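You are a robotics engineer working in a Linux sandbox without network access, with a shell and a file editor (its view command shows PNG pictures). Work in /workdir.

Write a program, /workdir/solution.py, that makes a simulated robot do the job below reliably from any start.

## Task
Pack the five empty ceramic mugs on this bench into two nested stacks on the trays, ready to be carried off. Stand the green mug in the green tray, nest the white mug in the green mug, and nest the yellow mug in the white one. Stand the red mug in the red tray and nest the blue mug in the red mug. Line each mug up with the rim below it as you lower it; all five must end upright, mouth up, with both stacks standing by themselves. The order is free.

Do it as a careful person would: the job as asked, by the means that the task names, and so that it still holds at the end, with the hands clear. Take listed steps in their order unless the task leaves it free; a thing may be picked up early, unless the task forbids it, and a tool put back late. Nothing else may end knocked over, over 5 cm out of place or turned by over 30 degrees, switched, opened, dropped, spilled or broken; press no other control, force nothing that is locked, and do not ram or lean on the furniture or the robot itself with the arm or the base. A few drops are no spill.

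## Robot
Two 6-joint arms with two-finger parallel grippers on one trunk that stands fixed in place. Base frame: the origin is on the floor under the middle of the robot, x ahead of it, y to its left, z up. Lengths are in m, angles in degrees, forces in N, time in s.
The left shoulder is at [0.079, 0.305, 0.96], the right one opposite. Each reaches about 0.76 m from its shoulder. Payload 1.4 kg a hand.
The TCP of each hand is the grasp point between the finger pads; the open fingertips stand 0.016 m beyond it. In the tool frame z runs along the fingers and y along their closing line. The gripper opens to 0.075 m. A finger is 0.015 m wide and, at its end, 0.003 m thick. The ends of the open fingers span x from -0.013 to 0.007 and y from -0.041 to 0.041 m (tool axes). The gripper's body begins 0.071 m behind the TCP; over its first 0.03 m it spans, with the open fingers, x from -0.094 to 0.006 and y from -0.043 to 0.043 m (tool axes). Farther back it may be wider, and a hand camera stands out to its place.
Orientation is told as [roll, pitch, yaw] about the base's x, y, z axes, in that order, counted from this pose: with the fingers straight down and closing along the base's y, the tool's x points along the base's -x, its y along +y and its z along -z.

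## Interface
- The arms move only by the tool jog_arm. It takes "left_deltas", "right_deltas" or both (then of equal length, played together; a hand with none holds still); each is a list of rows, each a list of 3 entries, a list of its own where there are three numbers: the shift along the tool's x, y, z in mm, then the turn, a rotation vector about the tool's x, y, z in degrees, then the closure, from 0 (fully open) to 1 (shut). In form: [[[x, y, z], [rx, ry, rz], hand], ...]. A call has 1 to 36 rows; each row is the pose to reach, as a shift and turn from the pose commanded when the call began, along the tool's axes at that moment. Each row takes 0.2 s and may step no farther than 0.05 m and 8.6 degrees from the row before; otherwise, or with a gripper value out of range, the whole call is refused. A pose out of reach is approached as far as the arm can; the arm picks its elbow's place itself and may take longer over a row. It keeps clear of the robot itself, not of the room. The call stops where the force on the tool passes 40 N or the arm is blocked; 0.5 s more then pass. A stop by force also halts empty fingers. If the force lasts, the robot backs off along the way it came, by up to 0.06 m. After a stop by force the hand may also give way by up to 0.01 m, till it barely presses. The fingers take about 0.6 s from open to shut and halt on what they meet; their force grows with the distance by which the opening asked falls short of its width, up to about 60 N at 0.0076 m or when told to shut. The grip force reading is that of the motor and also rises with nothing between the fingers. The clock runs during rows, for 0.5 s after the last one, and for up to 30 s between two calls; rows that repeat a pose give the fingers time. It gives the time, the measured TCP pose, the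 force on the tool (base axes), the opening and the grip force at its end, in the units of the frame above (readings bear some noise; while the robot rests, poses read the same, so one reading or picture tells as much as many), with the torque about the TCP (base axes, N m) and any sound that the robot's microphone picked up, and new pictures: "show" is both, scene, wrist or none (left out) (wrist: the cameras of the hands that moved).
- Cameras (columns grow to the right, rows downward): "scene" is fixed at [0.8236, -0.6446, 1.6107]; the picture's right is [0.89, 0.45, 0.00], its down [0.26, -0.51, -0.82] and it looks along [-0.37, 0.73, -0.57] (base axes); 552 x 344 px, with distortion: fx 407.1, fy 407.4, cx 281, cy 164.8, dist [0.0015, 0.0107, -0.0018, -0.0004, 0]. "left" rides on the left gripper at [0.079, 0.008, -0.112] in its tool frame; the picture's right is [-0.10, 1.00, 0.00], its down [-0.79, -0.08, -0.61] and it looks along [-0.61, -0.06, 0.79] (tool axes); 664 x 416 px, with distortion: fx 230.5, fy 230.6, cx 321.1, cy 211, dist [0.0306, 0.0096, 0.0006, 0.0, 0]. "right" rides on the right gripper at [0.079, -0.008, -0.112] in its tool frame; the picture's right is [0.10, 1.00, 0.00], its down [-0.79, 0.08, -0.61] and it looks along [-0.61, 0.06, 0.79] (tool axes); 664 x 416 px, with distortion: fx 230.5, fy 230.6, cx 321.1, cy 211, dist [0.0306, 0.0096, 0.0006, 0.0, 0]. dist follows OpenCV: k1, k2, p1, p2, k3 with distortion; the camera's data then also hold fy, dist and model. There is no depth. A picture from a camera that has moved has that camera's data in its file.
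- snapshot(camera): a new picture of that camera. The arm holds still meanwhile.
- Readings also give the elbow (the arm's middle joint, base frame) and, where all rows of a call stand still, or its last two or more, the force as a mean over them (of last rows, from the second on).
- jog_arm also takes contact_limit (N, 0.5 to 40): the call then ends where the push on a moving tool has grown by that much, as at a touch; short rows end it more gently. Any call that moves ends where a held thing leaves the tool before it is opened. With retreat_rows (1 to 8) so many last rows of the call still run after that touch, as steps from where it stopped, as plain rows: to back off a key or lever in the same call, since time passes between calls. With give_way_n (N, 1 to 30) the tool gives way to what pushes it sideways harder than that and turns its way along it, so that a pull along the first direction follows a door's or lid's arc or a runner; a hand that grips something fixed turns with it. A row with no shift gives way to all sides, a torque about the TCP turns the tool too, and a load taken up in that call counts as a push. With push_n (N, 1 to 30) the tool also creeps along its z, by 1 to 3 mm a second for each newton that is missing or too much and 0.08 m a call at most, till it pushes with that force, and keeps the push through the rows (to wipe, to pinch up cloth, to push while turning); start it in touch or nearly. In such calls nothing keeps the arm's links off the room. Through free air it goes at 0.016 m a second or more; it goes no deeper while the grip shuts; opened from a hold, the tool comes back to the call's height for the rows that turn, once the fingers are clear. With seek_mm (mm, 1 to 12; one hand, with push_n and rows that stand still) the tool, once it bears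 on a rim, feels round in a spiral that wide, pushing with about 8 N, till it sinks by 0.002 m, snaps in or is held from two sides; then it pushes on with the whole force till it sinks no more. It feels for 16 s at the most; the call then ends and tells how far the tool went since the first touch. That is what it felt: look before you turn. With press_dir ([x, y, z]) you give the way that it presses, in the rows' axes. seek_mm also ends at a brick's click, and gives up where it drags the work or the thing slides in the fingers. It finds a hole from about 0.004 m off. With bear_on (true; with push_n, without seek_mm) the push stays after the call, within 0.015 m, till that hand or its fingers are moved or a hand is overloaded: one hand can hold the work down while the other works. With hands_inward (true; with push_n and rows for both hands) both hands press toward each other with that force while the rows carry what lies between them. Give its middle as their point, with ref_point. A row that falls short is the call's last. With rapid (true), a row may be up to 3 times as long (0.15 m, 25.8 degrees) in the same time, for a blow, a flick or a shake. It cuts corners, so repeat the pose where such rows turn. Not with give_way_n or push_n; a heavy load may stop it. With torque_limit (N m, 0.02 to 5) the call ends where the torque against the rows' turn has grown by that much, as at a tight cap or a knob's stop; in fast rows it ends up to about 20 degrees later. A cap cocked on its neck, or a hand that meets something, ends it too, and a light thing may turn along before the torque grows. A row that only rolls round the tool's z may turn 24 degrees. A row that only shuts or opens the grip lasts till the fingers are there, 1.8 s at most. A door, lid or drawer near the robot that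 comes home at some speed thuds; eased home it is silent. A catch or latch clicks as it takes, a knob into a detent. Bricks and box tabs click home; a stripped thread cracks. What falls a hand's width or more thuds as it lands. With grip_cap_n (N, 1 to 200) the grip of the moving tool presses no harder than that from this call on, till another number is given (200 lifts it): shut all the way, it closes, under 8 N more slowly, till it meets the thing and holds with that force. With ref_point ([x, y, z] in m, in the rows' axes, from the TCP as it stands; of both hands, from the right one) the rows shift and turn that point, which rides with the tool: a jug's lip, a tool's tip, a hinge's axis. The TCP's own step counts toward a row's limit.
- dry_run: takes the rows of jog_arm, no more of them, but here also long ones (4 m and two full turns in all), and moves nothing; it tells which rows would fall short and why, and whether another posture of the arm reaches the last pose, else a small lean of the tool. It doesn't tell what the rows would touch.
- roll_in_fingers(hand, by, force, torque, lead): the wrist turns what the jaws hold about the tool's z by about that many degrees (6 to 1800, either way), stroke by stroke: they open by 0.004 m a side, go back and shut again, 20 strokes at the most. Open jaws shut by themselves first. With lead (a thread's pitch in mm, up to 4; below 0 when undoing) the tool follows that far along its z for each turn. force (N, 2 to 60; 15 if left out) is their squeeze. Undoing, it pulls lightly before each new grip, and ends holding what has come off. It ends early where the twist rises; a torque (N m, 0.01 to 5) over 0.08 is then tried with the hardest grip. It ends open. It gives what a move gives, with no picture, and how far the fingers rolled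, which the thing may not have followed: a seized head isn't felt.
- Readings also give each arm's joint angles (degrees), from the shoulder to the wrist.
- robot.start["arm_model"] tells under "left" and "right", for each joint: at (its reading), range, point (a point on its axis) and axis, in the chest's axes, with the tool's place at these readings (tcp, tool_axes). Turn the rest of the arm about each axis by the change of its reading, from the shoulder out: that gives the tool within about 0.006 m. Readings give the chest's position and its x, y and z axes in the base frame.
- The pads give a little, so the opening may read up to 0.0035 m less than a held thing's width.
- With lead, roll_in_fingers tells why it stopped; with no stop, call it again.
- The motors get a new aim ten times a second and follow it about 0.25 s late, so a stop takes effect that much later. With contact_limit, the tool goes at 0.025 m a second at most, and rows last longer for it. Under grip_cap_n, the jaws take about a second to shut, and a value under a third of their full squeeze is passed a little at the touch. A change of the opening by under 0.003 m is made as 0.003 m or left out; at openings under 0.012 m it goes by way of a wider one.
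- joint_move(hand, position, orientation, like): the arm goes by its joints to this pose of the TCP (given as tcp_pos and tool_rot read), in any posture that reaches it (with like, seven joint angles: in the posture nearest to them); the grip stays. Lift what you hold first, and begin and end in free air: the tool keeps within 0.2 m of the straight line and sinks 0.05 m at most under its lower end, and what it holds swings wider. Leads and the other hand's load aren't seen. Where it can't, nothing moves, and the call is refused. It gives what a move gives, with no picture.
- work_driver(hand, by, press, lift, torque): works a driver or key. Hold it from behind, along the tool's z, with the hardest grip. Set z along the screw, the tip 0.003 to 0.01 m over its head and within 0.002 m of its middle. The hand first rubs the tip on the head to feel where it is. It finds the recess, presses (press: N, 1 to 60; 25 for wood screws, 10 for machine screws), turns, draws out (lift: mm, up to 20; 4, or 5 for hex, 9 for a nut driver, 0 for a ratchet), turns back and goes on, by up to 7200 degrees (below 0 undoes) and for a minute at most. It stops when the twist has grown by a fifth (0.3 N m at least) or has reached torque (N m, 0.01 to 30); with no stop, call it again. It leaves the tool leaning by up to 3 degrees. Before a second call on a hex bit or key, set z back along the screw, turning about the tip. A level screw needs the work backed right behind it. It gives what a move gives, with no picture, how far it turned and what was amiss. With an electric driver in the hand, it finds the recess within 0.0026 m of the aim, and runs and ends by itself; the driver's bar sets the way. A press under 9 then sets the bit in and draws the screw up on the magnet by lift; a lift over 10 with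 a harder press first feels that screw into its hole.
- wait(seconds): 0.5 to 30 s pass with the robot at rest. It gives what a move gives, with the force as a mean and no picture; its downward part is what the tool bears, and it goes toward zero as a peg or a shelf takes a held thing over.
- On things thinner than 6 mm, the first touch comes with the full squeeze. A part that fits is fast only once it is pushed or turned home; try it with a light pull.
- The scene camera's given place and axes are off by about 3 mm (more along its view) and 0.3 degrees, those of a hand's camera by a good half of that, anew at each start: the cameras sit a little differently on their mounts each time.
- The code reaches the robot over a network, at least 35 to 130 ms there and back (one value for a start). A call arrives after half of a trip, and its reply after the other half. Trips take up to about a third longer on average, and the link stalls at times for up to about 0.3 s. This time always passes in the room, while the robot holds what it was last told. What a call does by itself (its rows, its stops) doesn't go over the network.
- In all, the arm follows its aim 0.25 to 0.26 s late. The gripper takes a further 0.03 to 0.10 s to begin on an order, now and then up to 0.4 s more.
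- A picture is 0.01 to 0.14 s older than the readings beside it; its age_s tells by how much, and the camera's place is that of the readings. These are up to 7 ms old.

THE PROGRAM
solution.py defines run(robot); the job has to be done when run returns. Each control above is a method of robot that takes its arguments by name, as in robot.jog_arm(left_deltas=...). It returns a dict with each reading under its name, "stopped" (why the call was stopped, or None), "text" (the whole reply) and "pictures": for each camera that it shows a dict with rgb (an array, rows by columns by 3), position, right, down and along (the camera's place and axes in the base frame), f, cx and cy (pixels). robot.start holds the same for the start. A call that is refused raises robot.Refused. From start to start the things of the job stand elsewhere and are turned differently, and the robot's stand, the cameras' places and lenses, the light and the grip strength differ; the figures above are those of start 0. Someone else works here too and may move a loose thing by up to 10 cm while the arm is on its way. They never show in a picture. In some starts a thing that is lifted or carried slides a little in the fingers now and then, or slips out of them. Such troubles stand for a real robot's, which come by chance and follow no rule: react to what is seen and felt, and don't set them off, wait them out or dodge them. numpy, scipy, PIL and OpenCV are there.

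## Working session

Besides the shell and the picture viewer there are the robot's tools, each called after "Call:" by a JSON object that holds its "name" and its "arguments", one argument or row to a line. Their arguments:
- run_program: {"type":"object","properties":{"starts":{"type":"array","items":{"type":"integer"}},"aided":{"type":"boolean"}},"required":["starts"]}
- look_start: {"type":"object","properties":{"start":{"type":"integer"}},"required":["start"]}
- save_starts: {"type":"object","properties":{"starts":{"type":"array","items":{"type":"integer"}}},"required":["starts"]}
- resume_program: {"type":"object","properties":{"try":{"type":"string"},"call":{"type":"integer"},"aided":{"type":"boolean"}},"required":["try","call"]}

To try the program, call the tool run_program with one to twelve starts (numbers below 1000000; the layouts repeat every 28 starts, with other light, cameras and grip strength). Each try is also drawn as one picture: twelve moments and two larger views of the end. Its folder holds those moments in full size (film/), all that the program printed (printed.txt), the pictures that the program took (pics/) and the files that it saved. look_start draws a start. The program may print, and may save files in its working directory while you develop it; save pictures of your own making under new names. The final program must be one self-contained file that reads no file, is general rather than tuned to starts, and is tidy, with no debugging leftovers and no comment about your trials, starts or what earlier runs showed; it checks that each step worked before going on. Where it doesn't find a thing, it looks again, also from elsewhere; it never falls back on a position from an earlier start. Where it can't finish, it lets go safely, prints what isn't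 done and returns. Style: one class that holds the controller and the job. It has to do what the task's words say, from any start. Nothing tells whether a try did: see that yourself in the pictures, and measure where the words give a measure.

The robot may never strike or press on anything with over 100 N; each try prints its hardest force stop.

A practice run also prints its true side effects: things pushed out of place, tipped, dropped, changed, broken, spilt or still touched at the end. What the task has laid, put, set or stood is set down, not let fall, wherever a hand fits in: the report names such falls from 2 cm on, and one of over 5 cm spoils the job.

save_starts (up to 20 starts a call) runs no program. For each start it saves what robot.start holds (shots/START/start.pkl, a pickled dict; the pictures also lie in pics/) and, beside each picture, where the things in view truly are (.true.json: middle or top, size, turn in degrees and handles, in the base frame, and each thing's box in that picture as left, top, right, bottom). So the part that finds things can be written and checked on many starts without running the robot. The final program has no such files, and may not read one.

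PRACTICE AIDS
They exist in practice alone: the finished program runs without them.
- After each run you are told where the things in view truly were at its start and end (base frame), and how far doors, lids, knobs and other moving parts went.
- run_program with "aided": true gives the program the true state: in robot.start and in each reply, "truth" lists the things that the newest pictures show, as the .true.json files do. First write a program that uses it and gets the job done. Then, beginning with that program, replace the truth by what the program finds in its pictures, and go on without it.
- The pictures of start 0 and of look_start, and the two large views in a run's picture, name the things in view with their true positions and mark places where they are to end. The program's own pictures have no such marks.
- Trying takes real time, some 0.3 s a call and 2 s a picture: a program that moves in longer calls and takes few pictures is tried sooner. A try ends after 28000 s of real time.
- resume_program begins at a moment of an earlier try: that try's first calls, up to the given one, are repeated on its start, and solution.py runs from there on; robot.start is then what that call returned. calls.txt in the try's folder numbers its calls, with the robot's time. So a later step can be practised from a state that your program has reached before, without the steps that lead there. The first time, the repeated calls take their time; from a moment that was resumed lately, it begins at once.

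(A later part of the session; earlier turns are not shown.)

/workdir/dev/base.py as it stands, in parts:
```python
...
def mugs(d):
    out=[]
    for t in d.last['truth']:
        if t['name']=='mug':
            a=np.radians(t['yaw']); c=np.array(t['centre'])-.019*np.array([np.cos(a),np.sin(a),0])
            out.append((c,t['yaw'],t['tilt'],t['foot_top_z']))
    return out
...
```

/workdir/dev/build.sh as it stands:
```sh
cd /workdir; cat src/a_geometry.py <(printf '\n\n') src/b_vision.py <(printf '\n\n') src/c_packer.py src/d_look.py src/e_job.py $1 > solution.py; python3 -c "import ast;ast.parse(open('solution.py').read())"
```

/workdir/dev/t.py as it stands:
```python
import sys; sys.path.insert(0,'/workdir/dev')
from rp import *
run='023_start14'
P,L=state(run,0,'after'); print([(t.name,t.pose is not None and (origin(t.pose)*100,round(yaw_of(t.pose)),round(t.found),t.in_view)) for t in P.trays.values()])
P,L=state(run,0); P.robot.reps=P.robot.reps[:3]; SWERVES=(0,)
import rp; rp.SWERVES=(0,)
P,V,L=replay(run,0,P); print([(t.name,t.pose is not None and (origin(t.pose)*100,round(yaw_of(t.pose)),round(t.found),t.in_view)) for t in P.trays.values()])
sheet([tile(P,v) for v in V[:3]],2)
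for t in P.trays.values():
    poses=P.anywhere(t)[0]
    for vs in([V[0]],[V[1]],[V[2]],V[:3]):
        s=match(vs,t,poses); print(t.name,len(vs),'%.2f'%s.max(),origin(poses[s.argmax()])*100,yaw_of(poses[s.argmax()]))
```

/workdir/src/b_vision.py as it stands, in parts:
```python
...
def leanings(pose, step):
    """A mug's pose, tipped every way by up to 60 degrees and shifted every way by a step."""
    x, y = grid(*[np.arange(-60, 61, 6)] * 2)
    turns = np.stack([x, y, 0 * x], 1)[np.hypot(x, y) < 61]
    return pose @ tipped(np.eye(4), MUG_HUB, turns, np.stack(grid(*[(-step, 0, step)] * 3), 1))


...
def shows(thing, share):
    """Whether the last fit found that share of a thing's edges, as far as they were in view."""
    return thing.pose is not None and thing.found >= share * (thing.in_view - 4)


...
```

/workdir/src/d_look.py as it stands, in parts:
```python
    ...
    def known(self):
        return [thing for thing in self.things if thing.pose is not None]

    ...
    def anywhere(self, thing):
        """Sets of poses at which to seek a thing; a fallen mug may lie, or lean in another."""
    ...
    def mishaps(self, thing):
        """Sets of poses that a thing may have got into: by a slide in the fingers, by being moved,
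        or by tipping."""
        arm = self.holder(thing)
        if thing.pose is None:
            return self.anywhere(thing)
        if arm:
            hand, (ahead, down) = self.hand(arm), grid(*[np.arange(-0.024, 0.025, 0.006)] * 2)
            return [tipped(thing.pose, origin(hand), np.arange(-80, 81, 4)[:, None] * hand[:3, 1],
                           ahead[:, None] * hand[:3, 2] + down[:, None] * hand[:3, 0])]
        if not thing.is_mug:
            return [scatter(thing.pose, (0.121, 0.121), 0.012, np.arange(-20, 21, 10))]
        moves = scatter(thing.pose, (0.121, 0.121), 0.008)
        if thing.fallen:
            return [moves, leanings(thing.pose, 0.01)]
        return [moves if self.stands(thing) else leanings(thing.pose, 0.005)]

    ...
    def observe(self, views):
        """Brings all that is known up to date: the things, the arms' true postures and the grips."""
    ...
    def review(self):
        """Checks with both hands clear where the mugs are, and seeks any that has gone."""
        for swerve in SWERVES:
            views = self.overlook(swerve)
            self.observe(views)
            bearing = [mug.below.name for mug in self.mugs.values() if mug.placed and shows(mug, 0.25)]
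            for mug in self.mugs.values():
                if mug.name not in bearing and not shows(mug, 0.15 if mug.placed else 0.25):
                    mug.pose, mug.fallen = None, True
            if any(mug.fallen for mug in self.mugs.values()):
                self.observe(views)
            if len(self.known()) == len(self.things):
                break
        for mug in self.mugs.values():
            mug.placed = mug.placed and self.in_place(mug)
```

```bash
cd /workdir && cat src/e_job.py; cat dev/hook_log.py; cat dev/rp.py; cat /tmp/t.py
```

```text
    # ------------------------------------------------------------ handling

    def rest(self, arm):
        if distance(self.aim(arm), self.outlook(arm))[0] > 0.04:
            self.travel(arm, self.outlook(arm))

    def tool_for(self, arm, pose, height=0.0):
        """The tool's pose that brings the held mug to a pose, or that high above it."""
        return shifted(pose, height * UP) @ np.linalg.inv(arm.grip)

    def draw_back(self, arm, mug, by_handle):
        self.set_fingers(arm, OPEN)
        arm.held = None
        doors, _ = self.doorways(arm, mug, self.aim(arm)[None], by_handle, mug.pose[:3, 2])
        self.slide(arm, doors[0], 0.01)

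    def approach(self, mug):
        """Brings the open fingers round the mug, following it if it is moved; gives the plan."""
        for _ in range(5):
            plan = self.plan(mug)
            if not plan:
                raise RuntimeError('there is no room to take it')
            arm, expected = plan.arm, mug.pose
            self.rest(self.other(arm))
            doors, _ = self.doorways(arm, mug, expected @ plan.grasp[None], plan.by_handle, expected[:3, 2])
            self.travel(arm, doors[0])
            self.look(mug, arm)
            way, angle = distance(expected, mug.pose)
            expected = mug.pose
            cost = self.effort(arm, (expected @ plan.grasp)[None], [mug.name])[0]
            if way > 0.012 or angle > 12 or not np.isfinite(cost):
                continue
            self.reach(arm, expected @ plan.grasp)
            self.look(mug, arm)
            way, angle = distance(self.hand(arm), mug.pose @ plan.grasp)
            if way < 0.012 and angle < 15:
                if way > 0.004:
                    self.reach(arm, mug.pose @ plan.grasp)
                return plan
            self.draw_back(arm, mug, plan.by_handle)
        raise RuntimeError('the hand does not get to it')

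    def lift(self, arm, height):
        poses = line(self.aim(arm), shifted(self.aim(arm), height * UP), 0.006)
        self.play(arm, solve(arm, poses), 1.0)

    def pick(self, mug, plan):
        arm = plan.arm
        self.set_fingers(arm, 0.0)
        least, most = (0.009, 0.017) if plan.by_handle else (0.002, 0.011)
        if not least < self.width(arm) < most:
            self.draw_back(arm, mug, plan.by_handle)
            raise RuntimeError('the fingers did not close on it')
        arm.held, arm.by_handle, mug.placed = mug, plan.by_handle, False
        arm.grip = np.linalg.inv(self.hand(arm)) @ mug.pose
        self.lift(arm, 0.025)
        self.look(mug, arm)

    def lower(self, arm, depth):
        """Lowers the held mug onto what lies that far below it, and lets that take its weight."""
        self.slide(arm, shifted(self.aim(arm), -(depth + 0.002) * UP), 0.004)
        self.hold_still(arm, 7, 0.0)

    def let_go(self, arm):
        mug = arm.held
        self.draw_back(arm, mug, arm.by_handle)
        mug.leeway, mug.votes = self.freedom(mug, 0.005), 0.5 * np.exp(-0.5 * (SPINS / 20) ** 2)
        mug.fallen = False
        return mug

    def set_down(self, arm, goal):
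        self.reach(arm, self.tool_for(arm, goal, 0.008))
        self.lower(arm, origin(self.hand(arm) @ arm.grip)[2] - origin(goal)[2] + 0.002)
        arm.held.pose = upright(origin(goal) * [1, 1, 0] + min(origin(goal)[2], BENCH + TRAY_FLOOR) * UP,
                                yaw_of(goal))
        self.look(self.let_go(arm), arm)

    def put_aside(self, arm):
        """Stands a held mug on a free spot of the bench, as upright as the hand can bring it."""
        mug = arm.held
        spots = np.vstack([origin(mug.pose) * [1, 1, 0] + BENCH * UP, self.spots])
        index, yaw, lean = grid(np.arange(len(spots)), np.arange(0, 360, 20), np.arange(-28, 29, 7))
        feet = spots[index] + FOOT_RADIUS * np.sin(np.radians(abs(lean)))[:, None] * UP
        goals = upright(feet, yaw) @ frame(axes=turn(arm.grip[1, :3], lean))
        able = slack(arm, self.tool_for(arm, goals)) > 0
        goals, lean = goals[able], lean[able]
        swerve = wrap(yaw_of(goals) - heading(mug.arm.base - origin(goals)))
        costs = self.bench_costs(mug, goals) + (lean / 4) ** 2 + np.minimum(abs(swerve) / 15, 4)
        goals, costs = goals[np.isfinite(costs)], costs[np.isfinite(costs)]
        costs += self.grasp_costs(arm, mug, self.tool_for(arm, goals), arm.by_handle)
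        if not np.isfinite(costs).any():
            raise RuntimeError('there is no free spot for it')
        self.travel(arm, self.tool_for(arm, goals[costs.argmin()], 0.025))
        self.set_down(arm, goals[costs.argmin()])

    def swivel(self, mug):
        """Turns a lying mug round on the bench, so that a hand can get at its rim."""
        plan = min((self.plan_swivel(arm, mug) for arm in self.arms.values()), key=lambda plan: plan.cost)
        if not np.isfinite(plan.cost):
            raise RuntimeError('it lies where no hand can turn it')
        arm = plan.arm
        self.rest(self.other(arm))
        self.travel(arm, shifted(bar_grasp(mug.pose, plan.flip, plan.pitch), 0.09 * UP))
        self.set_fingers(arm, NARROW)
        for height in (0.045, 0.022, 0.008):
            self.look(mug, arm)
            goal = shifted(bar_grasp(mug.pose, plan.flip, plan.pitch), height * UP)
            if length((origin(goal) - origin(self.aim(arm)))[:2]) > 0.025 or not lies(mug):
                raise RuntimeError('it is not where it was')
            self.reach(arm, goal)
        self.slide(arm, shifted(goal, -0.009 * UP), 0.004)
        self.set_fingers(arm, 0.0)
        held = 0.005 < self.width(arm) < 0.018
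        if held:
            moves = line(plan.middle, plan.goal, 0.012) @ np.linalg.inv(plan.middle)
            self.slide(arm, shifted(self.aim(arm), 0.003 * UP))
            self.play(arm, solve(arm, moves @ self.aim(arm)))
            mug.pose, mug.leeway = moves[-1] @ mug.pose, self.freedom(mug, 0.008)
        self.set_fingers(arm, NARROW)
        self.slide(arm, shifted(self.aim(arm), 0.09 * UP))
        self.set_fingers(arm, OPEN)
        if not held:
            raise RuntimeError('the fingers did not close on its handle')
        self.look(mug, arm)

    def carry(self, arm, find_goal, height):
        """Brings the held mug above its goal, anew if it slides or the goal is moved on the way."""
        goal = find_goal()
        for _ in range(4):
            self.travel(arm, self.tool_for(arm, goal, height))
            self.look(arm.held, arm)
            goal = find_goal()
            miss = origin(arm.held.pose) - origin(goal) - height * UP
            if length(miss[:2]) < 0.02 and abs(miss[2]) < 0.028 and tilt_of(arm.held.pose) < 8:
                return goal
        raise RuntimeError('it does not hold still in the fingers')

    def bench_goal(self, arm, goal):
        if not np.isfinite(self.effort(arm, self.tool_for(arm, goal)[None], [arm.held.name]) +
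                           crowding(self.mug_room(arm.held, goal[None])))[0]:
            raise RuntimeError('it cannot be set down as planned')
        return goal

    def place_goal(self, arm):
        if arm.held.level and not self.in_place(arm.held.below):
            raise RuntimeError('the mug below has left its place')
        goals, costs = self.plan_placing(arm.held, np.linalg.inv(arm.grip)[None])
        if not np.isfinite(costs[0]):
            raise RuntimeError('it cannot be brought to its place as it is held')
        return goals[0]

    def fits(self, mug, beside, above, lean):
        """Whether a mug is within so much of its seat and of standing upright."""
        miss = origin(mug.pose) - seat_in(mug.below.pose)
        return length(miss[:2]) < beside and abs(miss[2]) < above and tilt_of(mug.pose) < lean

    def in_place(self, mug):
        if mug.pose is None:
            return False
        if mug.level:
            return mug.below.placed and self.fits(mug, 0.006, 0.006, 6)
        return self.stands(mug) and in_tray(mug.below.pose, origin(mug.pose), FOOT_RADIUS)

    def line_up(self, arm, yaw):
        """Hovers the held mug just above the rim below it; tells whether it came to be centred."""
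        mug = arm.held
        for gap in (0.01, 0.004, 0.004, 0.004, 0.004, 0.004):
            goal = upright(seat_in(mug.below.pose), yaw)
            self.sink(arm, self.tool_for(arm, goal, SEAT_DEPTH + gap))
            self.look(mug, arm, self.other(arm))
            if not self.in_place(mug.below) or not self.fits(mug, 0.02, 0.03, 8):
                return False
            if self.fits(mug, 0.0012, SEAT_DEPTH + 0.008, 2):
                break
        return self.fits(mug, 0.003, SEAT_DEPTH + 0.012, 4)

    def nest(self, arm):
        """Lowers the held mug into the one below, and lets go once it is seen to sit in it."""
        mug, arms = arm.held, (arm, self.other(arm))
        for attempt in range(4):
            goal = self.carry(arm, lambda: self.place_goal(arm), 0.03)
            if not attempt:
                self.watch(self.other(arm), mug)
                self.look(mug, *arms)
            if self.line_up(arm, yaw_of(goal)):
                self.lower(arm, (origin(mug.pose) - seat_in(mug.below.pose))[2])
                self.look(mug, *arms)
                if self.fits(mug, 0.003, 0.004, 4):
                    self.look(self.let_go(arm), *arms)
                    return
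            self.lift(arm, 0.025)
            self.look(mug, *arms)
        raise RuntimeError('it does not sink into the mug below')

    def settle(self, mug):
        """Notes a mug as placed if it is, and then takes its height from its seat."""
        if not self.in_place(mug):
            raise RuntimeError('it has not stayed in its place')
        mug.placed = True
        if mug.level:
            mug.pose = shifted(mug.pose, (seat_in(mug.below.pose) - origin(mug.pose)) * UP)

    # ------------------------------------------------------------ the job

    def advance(self, mug):
        """Carries a mug once: into its place, to where it offers its handle, or out of the way."""
        if lies(mug) and not self.plan(mug):
            self.swivel(mug)
        plan = self.approach(mug)
        arm = plan.arm
        self.pick(mug, plan)
        if not plan.by_handle:
            self.set_down(arm, self.carry(arm, lambda: self.bench_goal(arm, plan.goal), 0.025))
            mug.turns += 1
        elif not mug.level:
            self.set_down(arm, self.carry(arm, lambda: self.place_goal(arm), 0.045))
            self.settle(mug)
        elif mug.below.placed:
            self.nest(arm)
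            self.settle(mug)
        else:
            self.put_aside(arm)

    def empty_hand(self, arm):
        """Frees a hand after a setback. If no spot can be reached, the mug goes straight down."""
        mug = arm.held
        for _ in range(3):
            if self.grips(arm):
                try:
                    self.lift(arm, 0.02)
                    self.look(mug, arm)
                    self.put_aside(arm)
                except self.setbacks as setback:
                    print(f'Setback in putting the {mug.name} aside: {setback}')
        if self.grips(arm):
            depths = np.arange(0, 0.4, 0.002)
            skins = to_world(shifted(self.hand(arm) @ arm.grip, -depths[:, None] * UP), MUG_SKIN)
            self.lower(arm, depths[(self.gaps(skins, [mug.name]).min(-1) < 0).argmax()])
            self.let_go(arm)
        elif arm.held:
            # It has slipped out. The hand keeps clear of where it is likely to have landed.
            mug.pose = upright(origin(mug.pose) * [1, 1, 0] + BENCH * UP, yaw_of(mug.pose))
            self.draw_back(arm, mug, False)
            self.rest(arm)
            mug.pose, mug.fallen = None, True
        elif arm.opening != OPEN:
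            self.set_fingers(arm, OPEN)

    def next_mug(self):
        """The lowest mug of a stack that is not in its place, or one that has to come off it first.
        Of the two stacks, the one that has failed less comes first."""
        due = []
        for name in ('right', 'left'):
            mugs = [self.mugs[colour] for colour in STACKS[name] if not self.mugs[colour].placed]
            if mugs and mugs[0].pose is not None:
                while len(mugs) > 1 and mugs[1].pose is not None and self.fits(mugs[1], 0.04, 0.04, 90):
                    mugs.pop(0)
                due.append(mugs[0])
        return min((mug for mug in due if mug.failures < MOST_FAILURES), key=lambda mug: mug.failures, default=None)

    def pack(self):
        """Works till a look with both hands clear shows nothing more that can be done."""
        went_well = True
        for step in range(MOST_STEPS + 1):
            mug = None
            try:
                if not went_well or not self.next_mug() or step == MOST_STEPS:
                    for arm in self.arms.values():
                        self.empty_hand(arm)
                    self.review()
                mug = self.next_mug()
                if not mug or step == MOST_STEPS:
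                    return
                self.advance(mug)
                went_well = True
            except self.setbacks as setback:
                print(f'Setback with the {mug.name if mug else "hands"}: {setback}')
                went_well = False
                if mug:
                    mug.failures += 1

    def run(self):
        try:
            self.survey()
        except self.setbacks as setback:
            print('Nothing is done:', setback)
            return
        self.pack()
        undone = [mug.name for mug in self.mugs.values() if not mug.placed]
        print('Not in place: ' + ', '.join(undone) if undone else 'Both stacks stand.')


def run(robot):
    MugPacker(robot).run()


# ---- development logging
import pickle,copy,traceback,time as _t
np.set_printoptions(precision=1,suppress=True,linewidth=200)
LOG=open('log.txt','w'); LOOKS=[]; STATE=Record(clock=0,n=0,reps=[],depth=0,pics=0)
def say(*a): print(*a,file=LOG,flush=True)
class Spy:
    def __init__(s,r): s.r=r; s.start=r.start; s.Refused=r.Refused
    def __getattr__(s,k):
        def call(**kw):
            rep=getattr(s.r,k)(**kw); STATE.n+=1; STATE.clock=rep.get('clock')
            if k=='snapshot': STATE.reps.append((STATE.n,kw['camera'],{**rep,'_readings':{a:b for a,b in STATE.P.readings.items() if a not in('pictures','text','truth')},'pictures':{c:{a:b for a,b in p.items() if a!='rgb'} for c,p in rep['pictures'].items()}}))
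            if rep.get('stopped'): say('   STOP',STATE.n,rep['stopped'])
            return rep
        return call
def true_mugs(reps):
    return [t for n,c,r in reps for t in r.get('truth',[]) if t['name']=='mug']
def wrap_method(name,brief=None):
    f=getattr(MugPacker,name)
    def g(self,*a,**k):
        say(f'{STATE.n:3} '+' '*STATE.depth+name,brief(self,*a) if brief else ''); STATE.depth+=1
        try: return f(self,*a,**k)
        except RuntimeError as e: say('    '+' '*STATE.depth+'! '+name,e); raise
        finally: STATE.depth-=1
    setattr(MugPacker,name,g)
def wrap_look(name):
    f=getattr(MugPacker,name)
    def g(self,*a,**k):
        before=pickle.dumps({k:v for k,v in plain(self).items()}); STATE.reps=[]; old={c:m.pose for c,m in self.mugs.items()}; t=_t.process_time()
        try: return f(self,*a,**k)
        finally:
            args=[getattr(x,'colour',None) or getattr(x,'name',None) or x for x in a]
            LOOKS.append(dict(name=name,args=args,before=before,after=pickle.dumps(plain(self)),reps=STATE.reps))
            s=f'{STATE.n:3} '+' '*STATE.depth+f'{name}#{len(LOOKS)-1} {_t.process_time()-t:.0f}s'
            for c,m in self.mugs.items():
                if m.pose is not None and old[c] is not None:
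                    w,an=distance(old[c],m.pose)
                    if w>.003 or an>5: s+=f' {c}~{1000*w:.0f}mm/{an:.0f}°'
            if name!='look': s+=' '+' '.join(f'{c[0]}{m.found:.0f}/{m.in_view}'+'P'*bool(m.placed)+('F%.0f'%tilt_of(m.pose))*m.fallen if m.pose is not None else c+'?' for c,m in self.mugs.items())
            for arm in self.arms.values():
                if arm.held: m=arm.held; s+=f' held w{1000*self.width(arm):.1f} tilt{tilt_of(m.pose):.1f} z{1000*(origin(m.pose)[2]-BENCH):.0f} e{m.found:.0f}/{m.in_view} pitch{180-tilt_of(np.linalg.inv(arm.grip)):.0f}'
            for m in self.mugs.values():
                if m.level and not m.placed and m.pose is not None and m.below.pose is not None and length(origin(m.pose)-seat_in(m.below.pose))<.05: s+=f' {m.colour}-seat {1000*(origin(m.pose)-seat_in(m.below.pose))} t{tilt_of(m.pose):.1f}'
            say(s)
    setattr(MugPacker,name,g)
def plain(self):
    D={k:v for k,v in vars(self).items() if k not in('robot','readings','setbacks') and not callable(v)}
    D['readings']={k:v for k,v in self.readings.items() if k not in('pictures','text','truth')}
    D=copy.deepcopy(D)
    for t in D['things']: t.probes=t.probes.__name__; t.outline=t.outline.__name__
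    return D
for n in('look','survey','review'): wrap_look(n)
wrap_method('advance',lambda s,m:m.colour)
wrap_method('pick',lambda s,m,p:f"{p.arm.name} {'handle' if p.by_handle else 'rim'} pitch {180-tilt_of(p.grasp):.0f} at {origin(m.pose)[:2]*100} yaw {yaw_of(m.pose):.0f} to {origin(p.goal)[:2]*100} yaw {yaw_of(p.goal):.0f}")
for n in('set_down','put_aside','nest','lower','let_go','watch','empty_hand','swivel'):
    if hasattr(MugPacker,n): wrap_method(n)
def run(robot):
    t=_t.time(); c=_t.process_time()
    STATE.P=MugPacker(Spy(robot))
    try: STATE.P.run()
    except Exception: say(traceback.format_exc()[-700:]); print(traceback.format_exc()[-150:])
    finally: say('end',STATE.n,STATE.clock,f'{_t.time()-t:.0f}s cpu {_t.process_time()-c:.0f}s'); pickle.dump(LOOKS,open('looks.pkl','wb'))
"""replay of logged looks"""
import sys,time,pickle,glob
from PIL import Image
exec(''.join(open('/workdir/src/'+f).read()+'\n' for f in('a_geometry.py','b_vision.py','c_packer.py','d_look.py','e_job.py')))
np.set_printoptions(precision=1,suppress=True,linewidth=200)
_L={}
def looks(run):
    if run not in _L: _L[run]=pickle.load(open(f'/workdir/runs/{run}/looks.pkl','rb'))
    return _L[run]
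class Rb:
    def __init__(s,run,reps): s.run=run; s.reps=list(reps)
    def snapshot(s,camera):
        k=[i for i,r in enumerate(s.reps) if r[1]==camera][0]; n,c,r=s.reps[k]
        if sum(r[1]==camera for r in s.reps)>1: s.reps.pop(k)
        order=[q[0] for L in looks(s.run) for q in L['reps']]
        f=[x for x in sorted(glob.glob(f'/workdir/runs/{s.run}/pics/*.png'),key=lambda x:int(x.split('/')[-1].split('_')[0])) if '/000_' not in x][order.index(n):]
        assert c in f[0].split('/')[-1]
        return {**r,'pictures':{c:{**r['pictures'][c],'rgb':np.array(Image.open(f[0]).convert('RGB'))}}}
def state(run,k,which='before'):
    L=looks(run)[k]; P=MugPacker.__new__(MugPacker); vars(P).update(pickle.loads(L[which])); P.robot=Rb(run,L['reps'])
    for t in [*P.mugs.values(),*P.trays.values()]:
        t.probes=globals()[t.probes]
        if hasattr(t,'outline'): t.outline=globals()[t.outline]
    P.setbacks=(RuntimeError,)
    return P,L
def replay(run,k,P=None):
    Q,L=state(run,k); P=P or Q; keep=[]; V=P.view
    def view(*a,**kw):
        P.readings.update([r for r in P.robot.reps if r[1]==a[0]][0][2].get('_readings',{})); v=V(*a,**kw); keep.append(v); return v
    P.view=view; P.slide=P.travel=lambda *a,**k:None
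    try: getattr(P,L['name'])(*[P.arms.get(a) or P.mugs.get(a) or a if isinstance(a,str) else a for a in L['args']])
    except RuntimeError as e: print(k,'raised',e)
    return P,keep,L
def truth(L):
    out=[]
    for n,c,r in L['reps']:
        for t in r.get('truth',[]):
            if t['name']=='mug' and t not in out: out.append(t)
    return out
def true_of(L,m):
    mid=to_world(m.pose,np.array([[0,0,.0475]]))[0]; T=truth(L)
    if not T: return None,None
    M=[np.array(t['centre'])-.0188*toward(t['yaw']) for t in T]; i=np.argmin([length(x-mid) for x in M]); return M[i],T[i]
def tile(P,v,centre=None,half=.13,size=400,edges=()):
    if centre is None: s=1; M=np.array([[1.,0,0],[0,1,0]]); wh=v.rgb.shape[1::-1]
    else:
        p=project(v,centre); s=size/2/(v.focal[0]*half/max(to_local(v.pose,centre)[2],.1)); up=unit(project(v,centre+.01*UP)-p)
        R=np.array([[-up[1],up[0]],[-up[0],-up[1]]])*s; M=np.c_[R,size/2-R@p]; wh=(size,size)
    im=cv2.warpAffine((v.rgb**.75*255).astype(np.uint8),M,wh,flags=cv2.INTER_CUBIC)
    m=cv2.warpAffine((v.free_depth<9).astype(np.uint8),M,wh); cv2.drawContours(im,cv2.findContours(m,cv2.RETR_LIST,cv2.CHAIN_APPROX_SIMPLE)[0],-1,(0,255,255),1)
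    def dots(px,c,r=1):
        for q in px: cv2.circle(im,tuple(np.clip(M@[*q,1],-9e3,9e3).round().astype(int).tolist()),r if centre is not None else 0,c,-1)
    for g in P.mugs.values():
        if g.pose is None: continue
        dots(project(v,to_world(g.pose,HANDLE)),(255,128,0))
        pts,rates,off,cl=find_edges(v,g,.001,P.hidden); px=project(v,pts) if len(pts) else np.zeros((0,2)); good=(cl>.5)&(abs(off)<.5)
        dots(px[good],(0,255,0) if g.colour!='green' else (255,255,0)); dots(px[~good],(255,0,255))
    for t in P.trays.values():
        if t.pose is not None: dots(project(v,to_world(t.pose,WALL_POINTS)+TRAY_HEIGHT*UP),(255,255,255))
    return im
def sheet(tiles,cols,name='dev/s.png'):
    H=max(t.shape[0] for t in tiles); W=max(t.shape[1] for t in tiles); tiles=[np.pad(t,((0,H-t.shape[0]),(0,W-t.shape[1]),(0,0))) for t in tiles]; tiles+=[tiles[0]*0]*(-len(tiles)%cols)
    Image.fromarray(np.vstack([np.hstack(tiles[j:j+cols]) for j in range(0,len(tiles),cols)])).save('/workdir/'+name)
if __name__=='__main__':
    # run colour half k k k
    run,col,half=sys.argv[1:4]; tiles=[]
    for k in map(int,sys.argv[4:]):
        P,V,L=replay(run,k)
        for v in V: tiles.append(tile(P,v,None if col=='-' else origin(P.mugs[col].pose)+(.01 if origin(P.mugs[col].pose)[2]>.95 else .05)*UP,float(half))); cv2.putText(tiles[-1],str(k),(4,18),0,.6,(255,255,255),2)
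    sheet(tiles,4 if col!='-' else 2)
import sys; sys.path.insert(0,'/workdir/dev')
from bench import *
for a in sys.argv[1:]:
    run='029_start'+a; k=len(looks(run))-1; t=time.process_time(); P,V,L=replay(run,k)
    T=truth(L); s=f'{run} #{k} {L["name"]} v{len(V)} {time.process_time()-t:.0f}s'
    for m in P.mugs.values():
        if m.fallen:
            if m.pose is None: s+=f' {m.colour} None'; continue
            c=to_world(m.pose,np.array([[.0188,0,.0475]]))[0]; t=min(T,key=lambda t:length(c-t['centre']))
            s+=f' {m.colour} err {1000*(c-t["centre"])} tilt {tilt_of(m.pose):.0f}/{t["tilt"]} handle {1000*(to_world(m.pose,HANDLE)[4]-t["handles"][0])} e{m.found:.0f}/{m.in_view}'
    print(s)
```

```bash
cd /workdir && python3 /tmp/t.py 121; python3 dev/rp.py 029_start121 - 0.16 24; tail -12 runs/029_start121/log.txt
```

```text
029_start121 #24 review v3 29s white err [-11.8 -31.8  16.5] tilt 0/89 handle [ -7.2 -40.4  53. ] e26/77
  File "solution.py", line 1100, in freedom
    if self.stands(thing):
       ~~~~~~~~~~~^^^^^^^
  File "solution.py", line 1094, in stands
    return not self.holder(mug) and tilt_of(mug.pose) < 0.1 and origin(mug.pose)[2] < BENCH + 0.01
                                    ~~~~~~~^^^^^^^^^^
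  File "solution.py", line 113, in tilt_of
    return np.degrees(np.arccos(np.clip(poses[..., 2, 2], -1, 1)))
                                        ~~~~~^^^^^^^^^^^
TypeError: 'NoneType' object is not subscriptable

end 124 None 649s cpu 136s
```

View /workdir/dev/s.png

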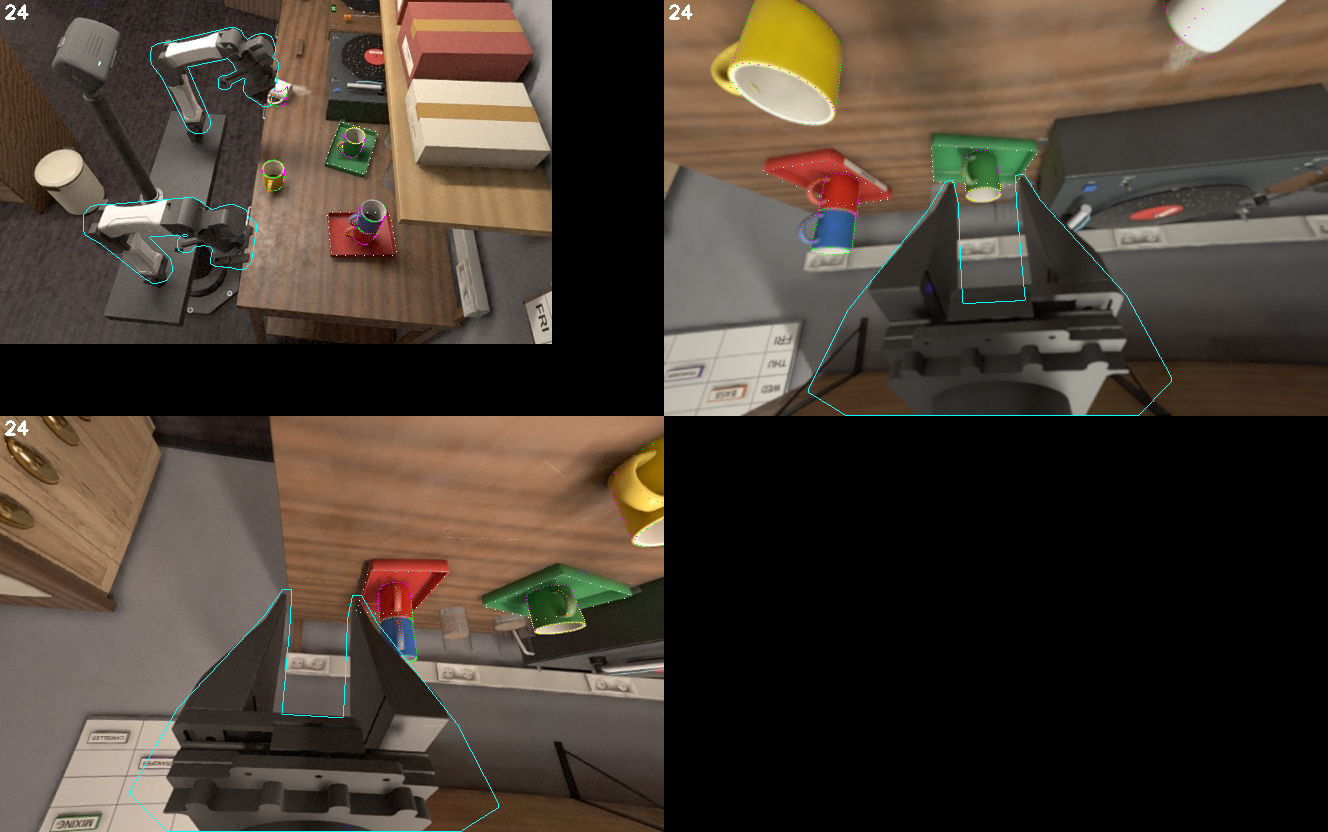

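```bash
cd /workdir && python3 - <<'E'
import re
p='src/d_look.py'; s=open(p).read()
s=s.replace("""            return [moves, leanings(thing.pose, 0.01)]
""","""            return [moves, leanings(thing.pose, 0.01), *self.anywhere(thing)]
""")
s=s.replace("""            if any(mug.fallen for mug in self.mugs.values()):
                self.observe(views)
            if len(self.known()) == len(self.things):
                break
""","""            fallen = [mug for mug in self.mugs.values() if mug.fallen]
            if fallen:
                self.observe(views)
            if all(shows(mug, 0.55) for mug in fallen):
                break
""")
open(p,'w').write(s)
E
python3 /tmp/t.py 14 114 & python3 /tmp/t.py 115 119; wait; bash dev/build.sh dev/hook_log.py
```

```text
029_start14 #4 review v3 17s red err [ 0.2 -3.3  0.5] tilt 0/0 handle [-0.3 -3.9  5. ] e135/156
029_start114 #34 review v3 30s white err [3.2 0.4 0.5] tilt 0/0 handle [3.3 0.5 5. ] e146/216
029_start115 #9 review v3 24s red err [ 2.6 -8.1 -2.1] tilt 90/89 handle [  1.3 -13.6  -0.2] e115/151
029_start119 #41 review v3 33s white err [-0.6 -4.7 -2.2] tilt 88/89 handle [-3.9 -8.9  0.2] e113/170
```

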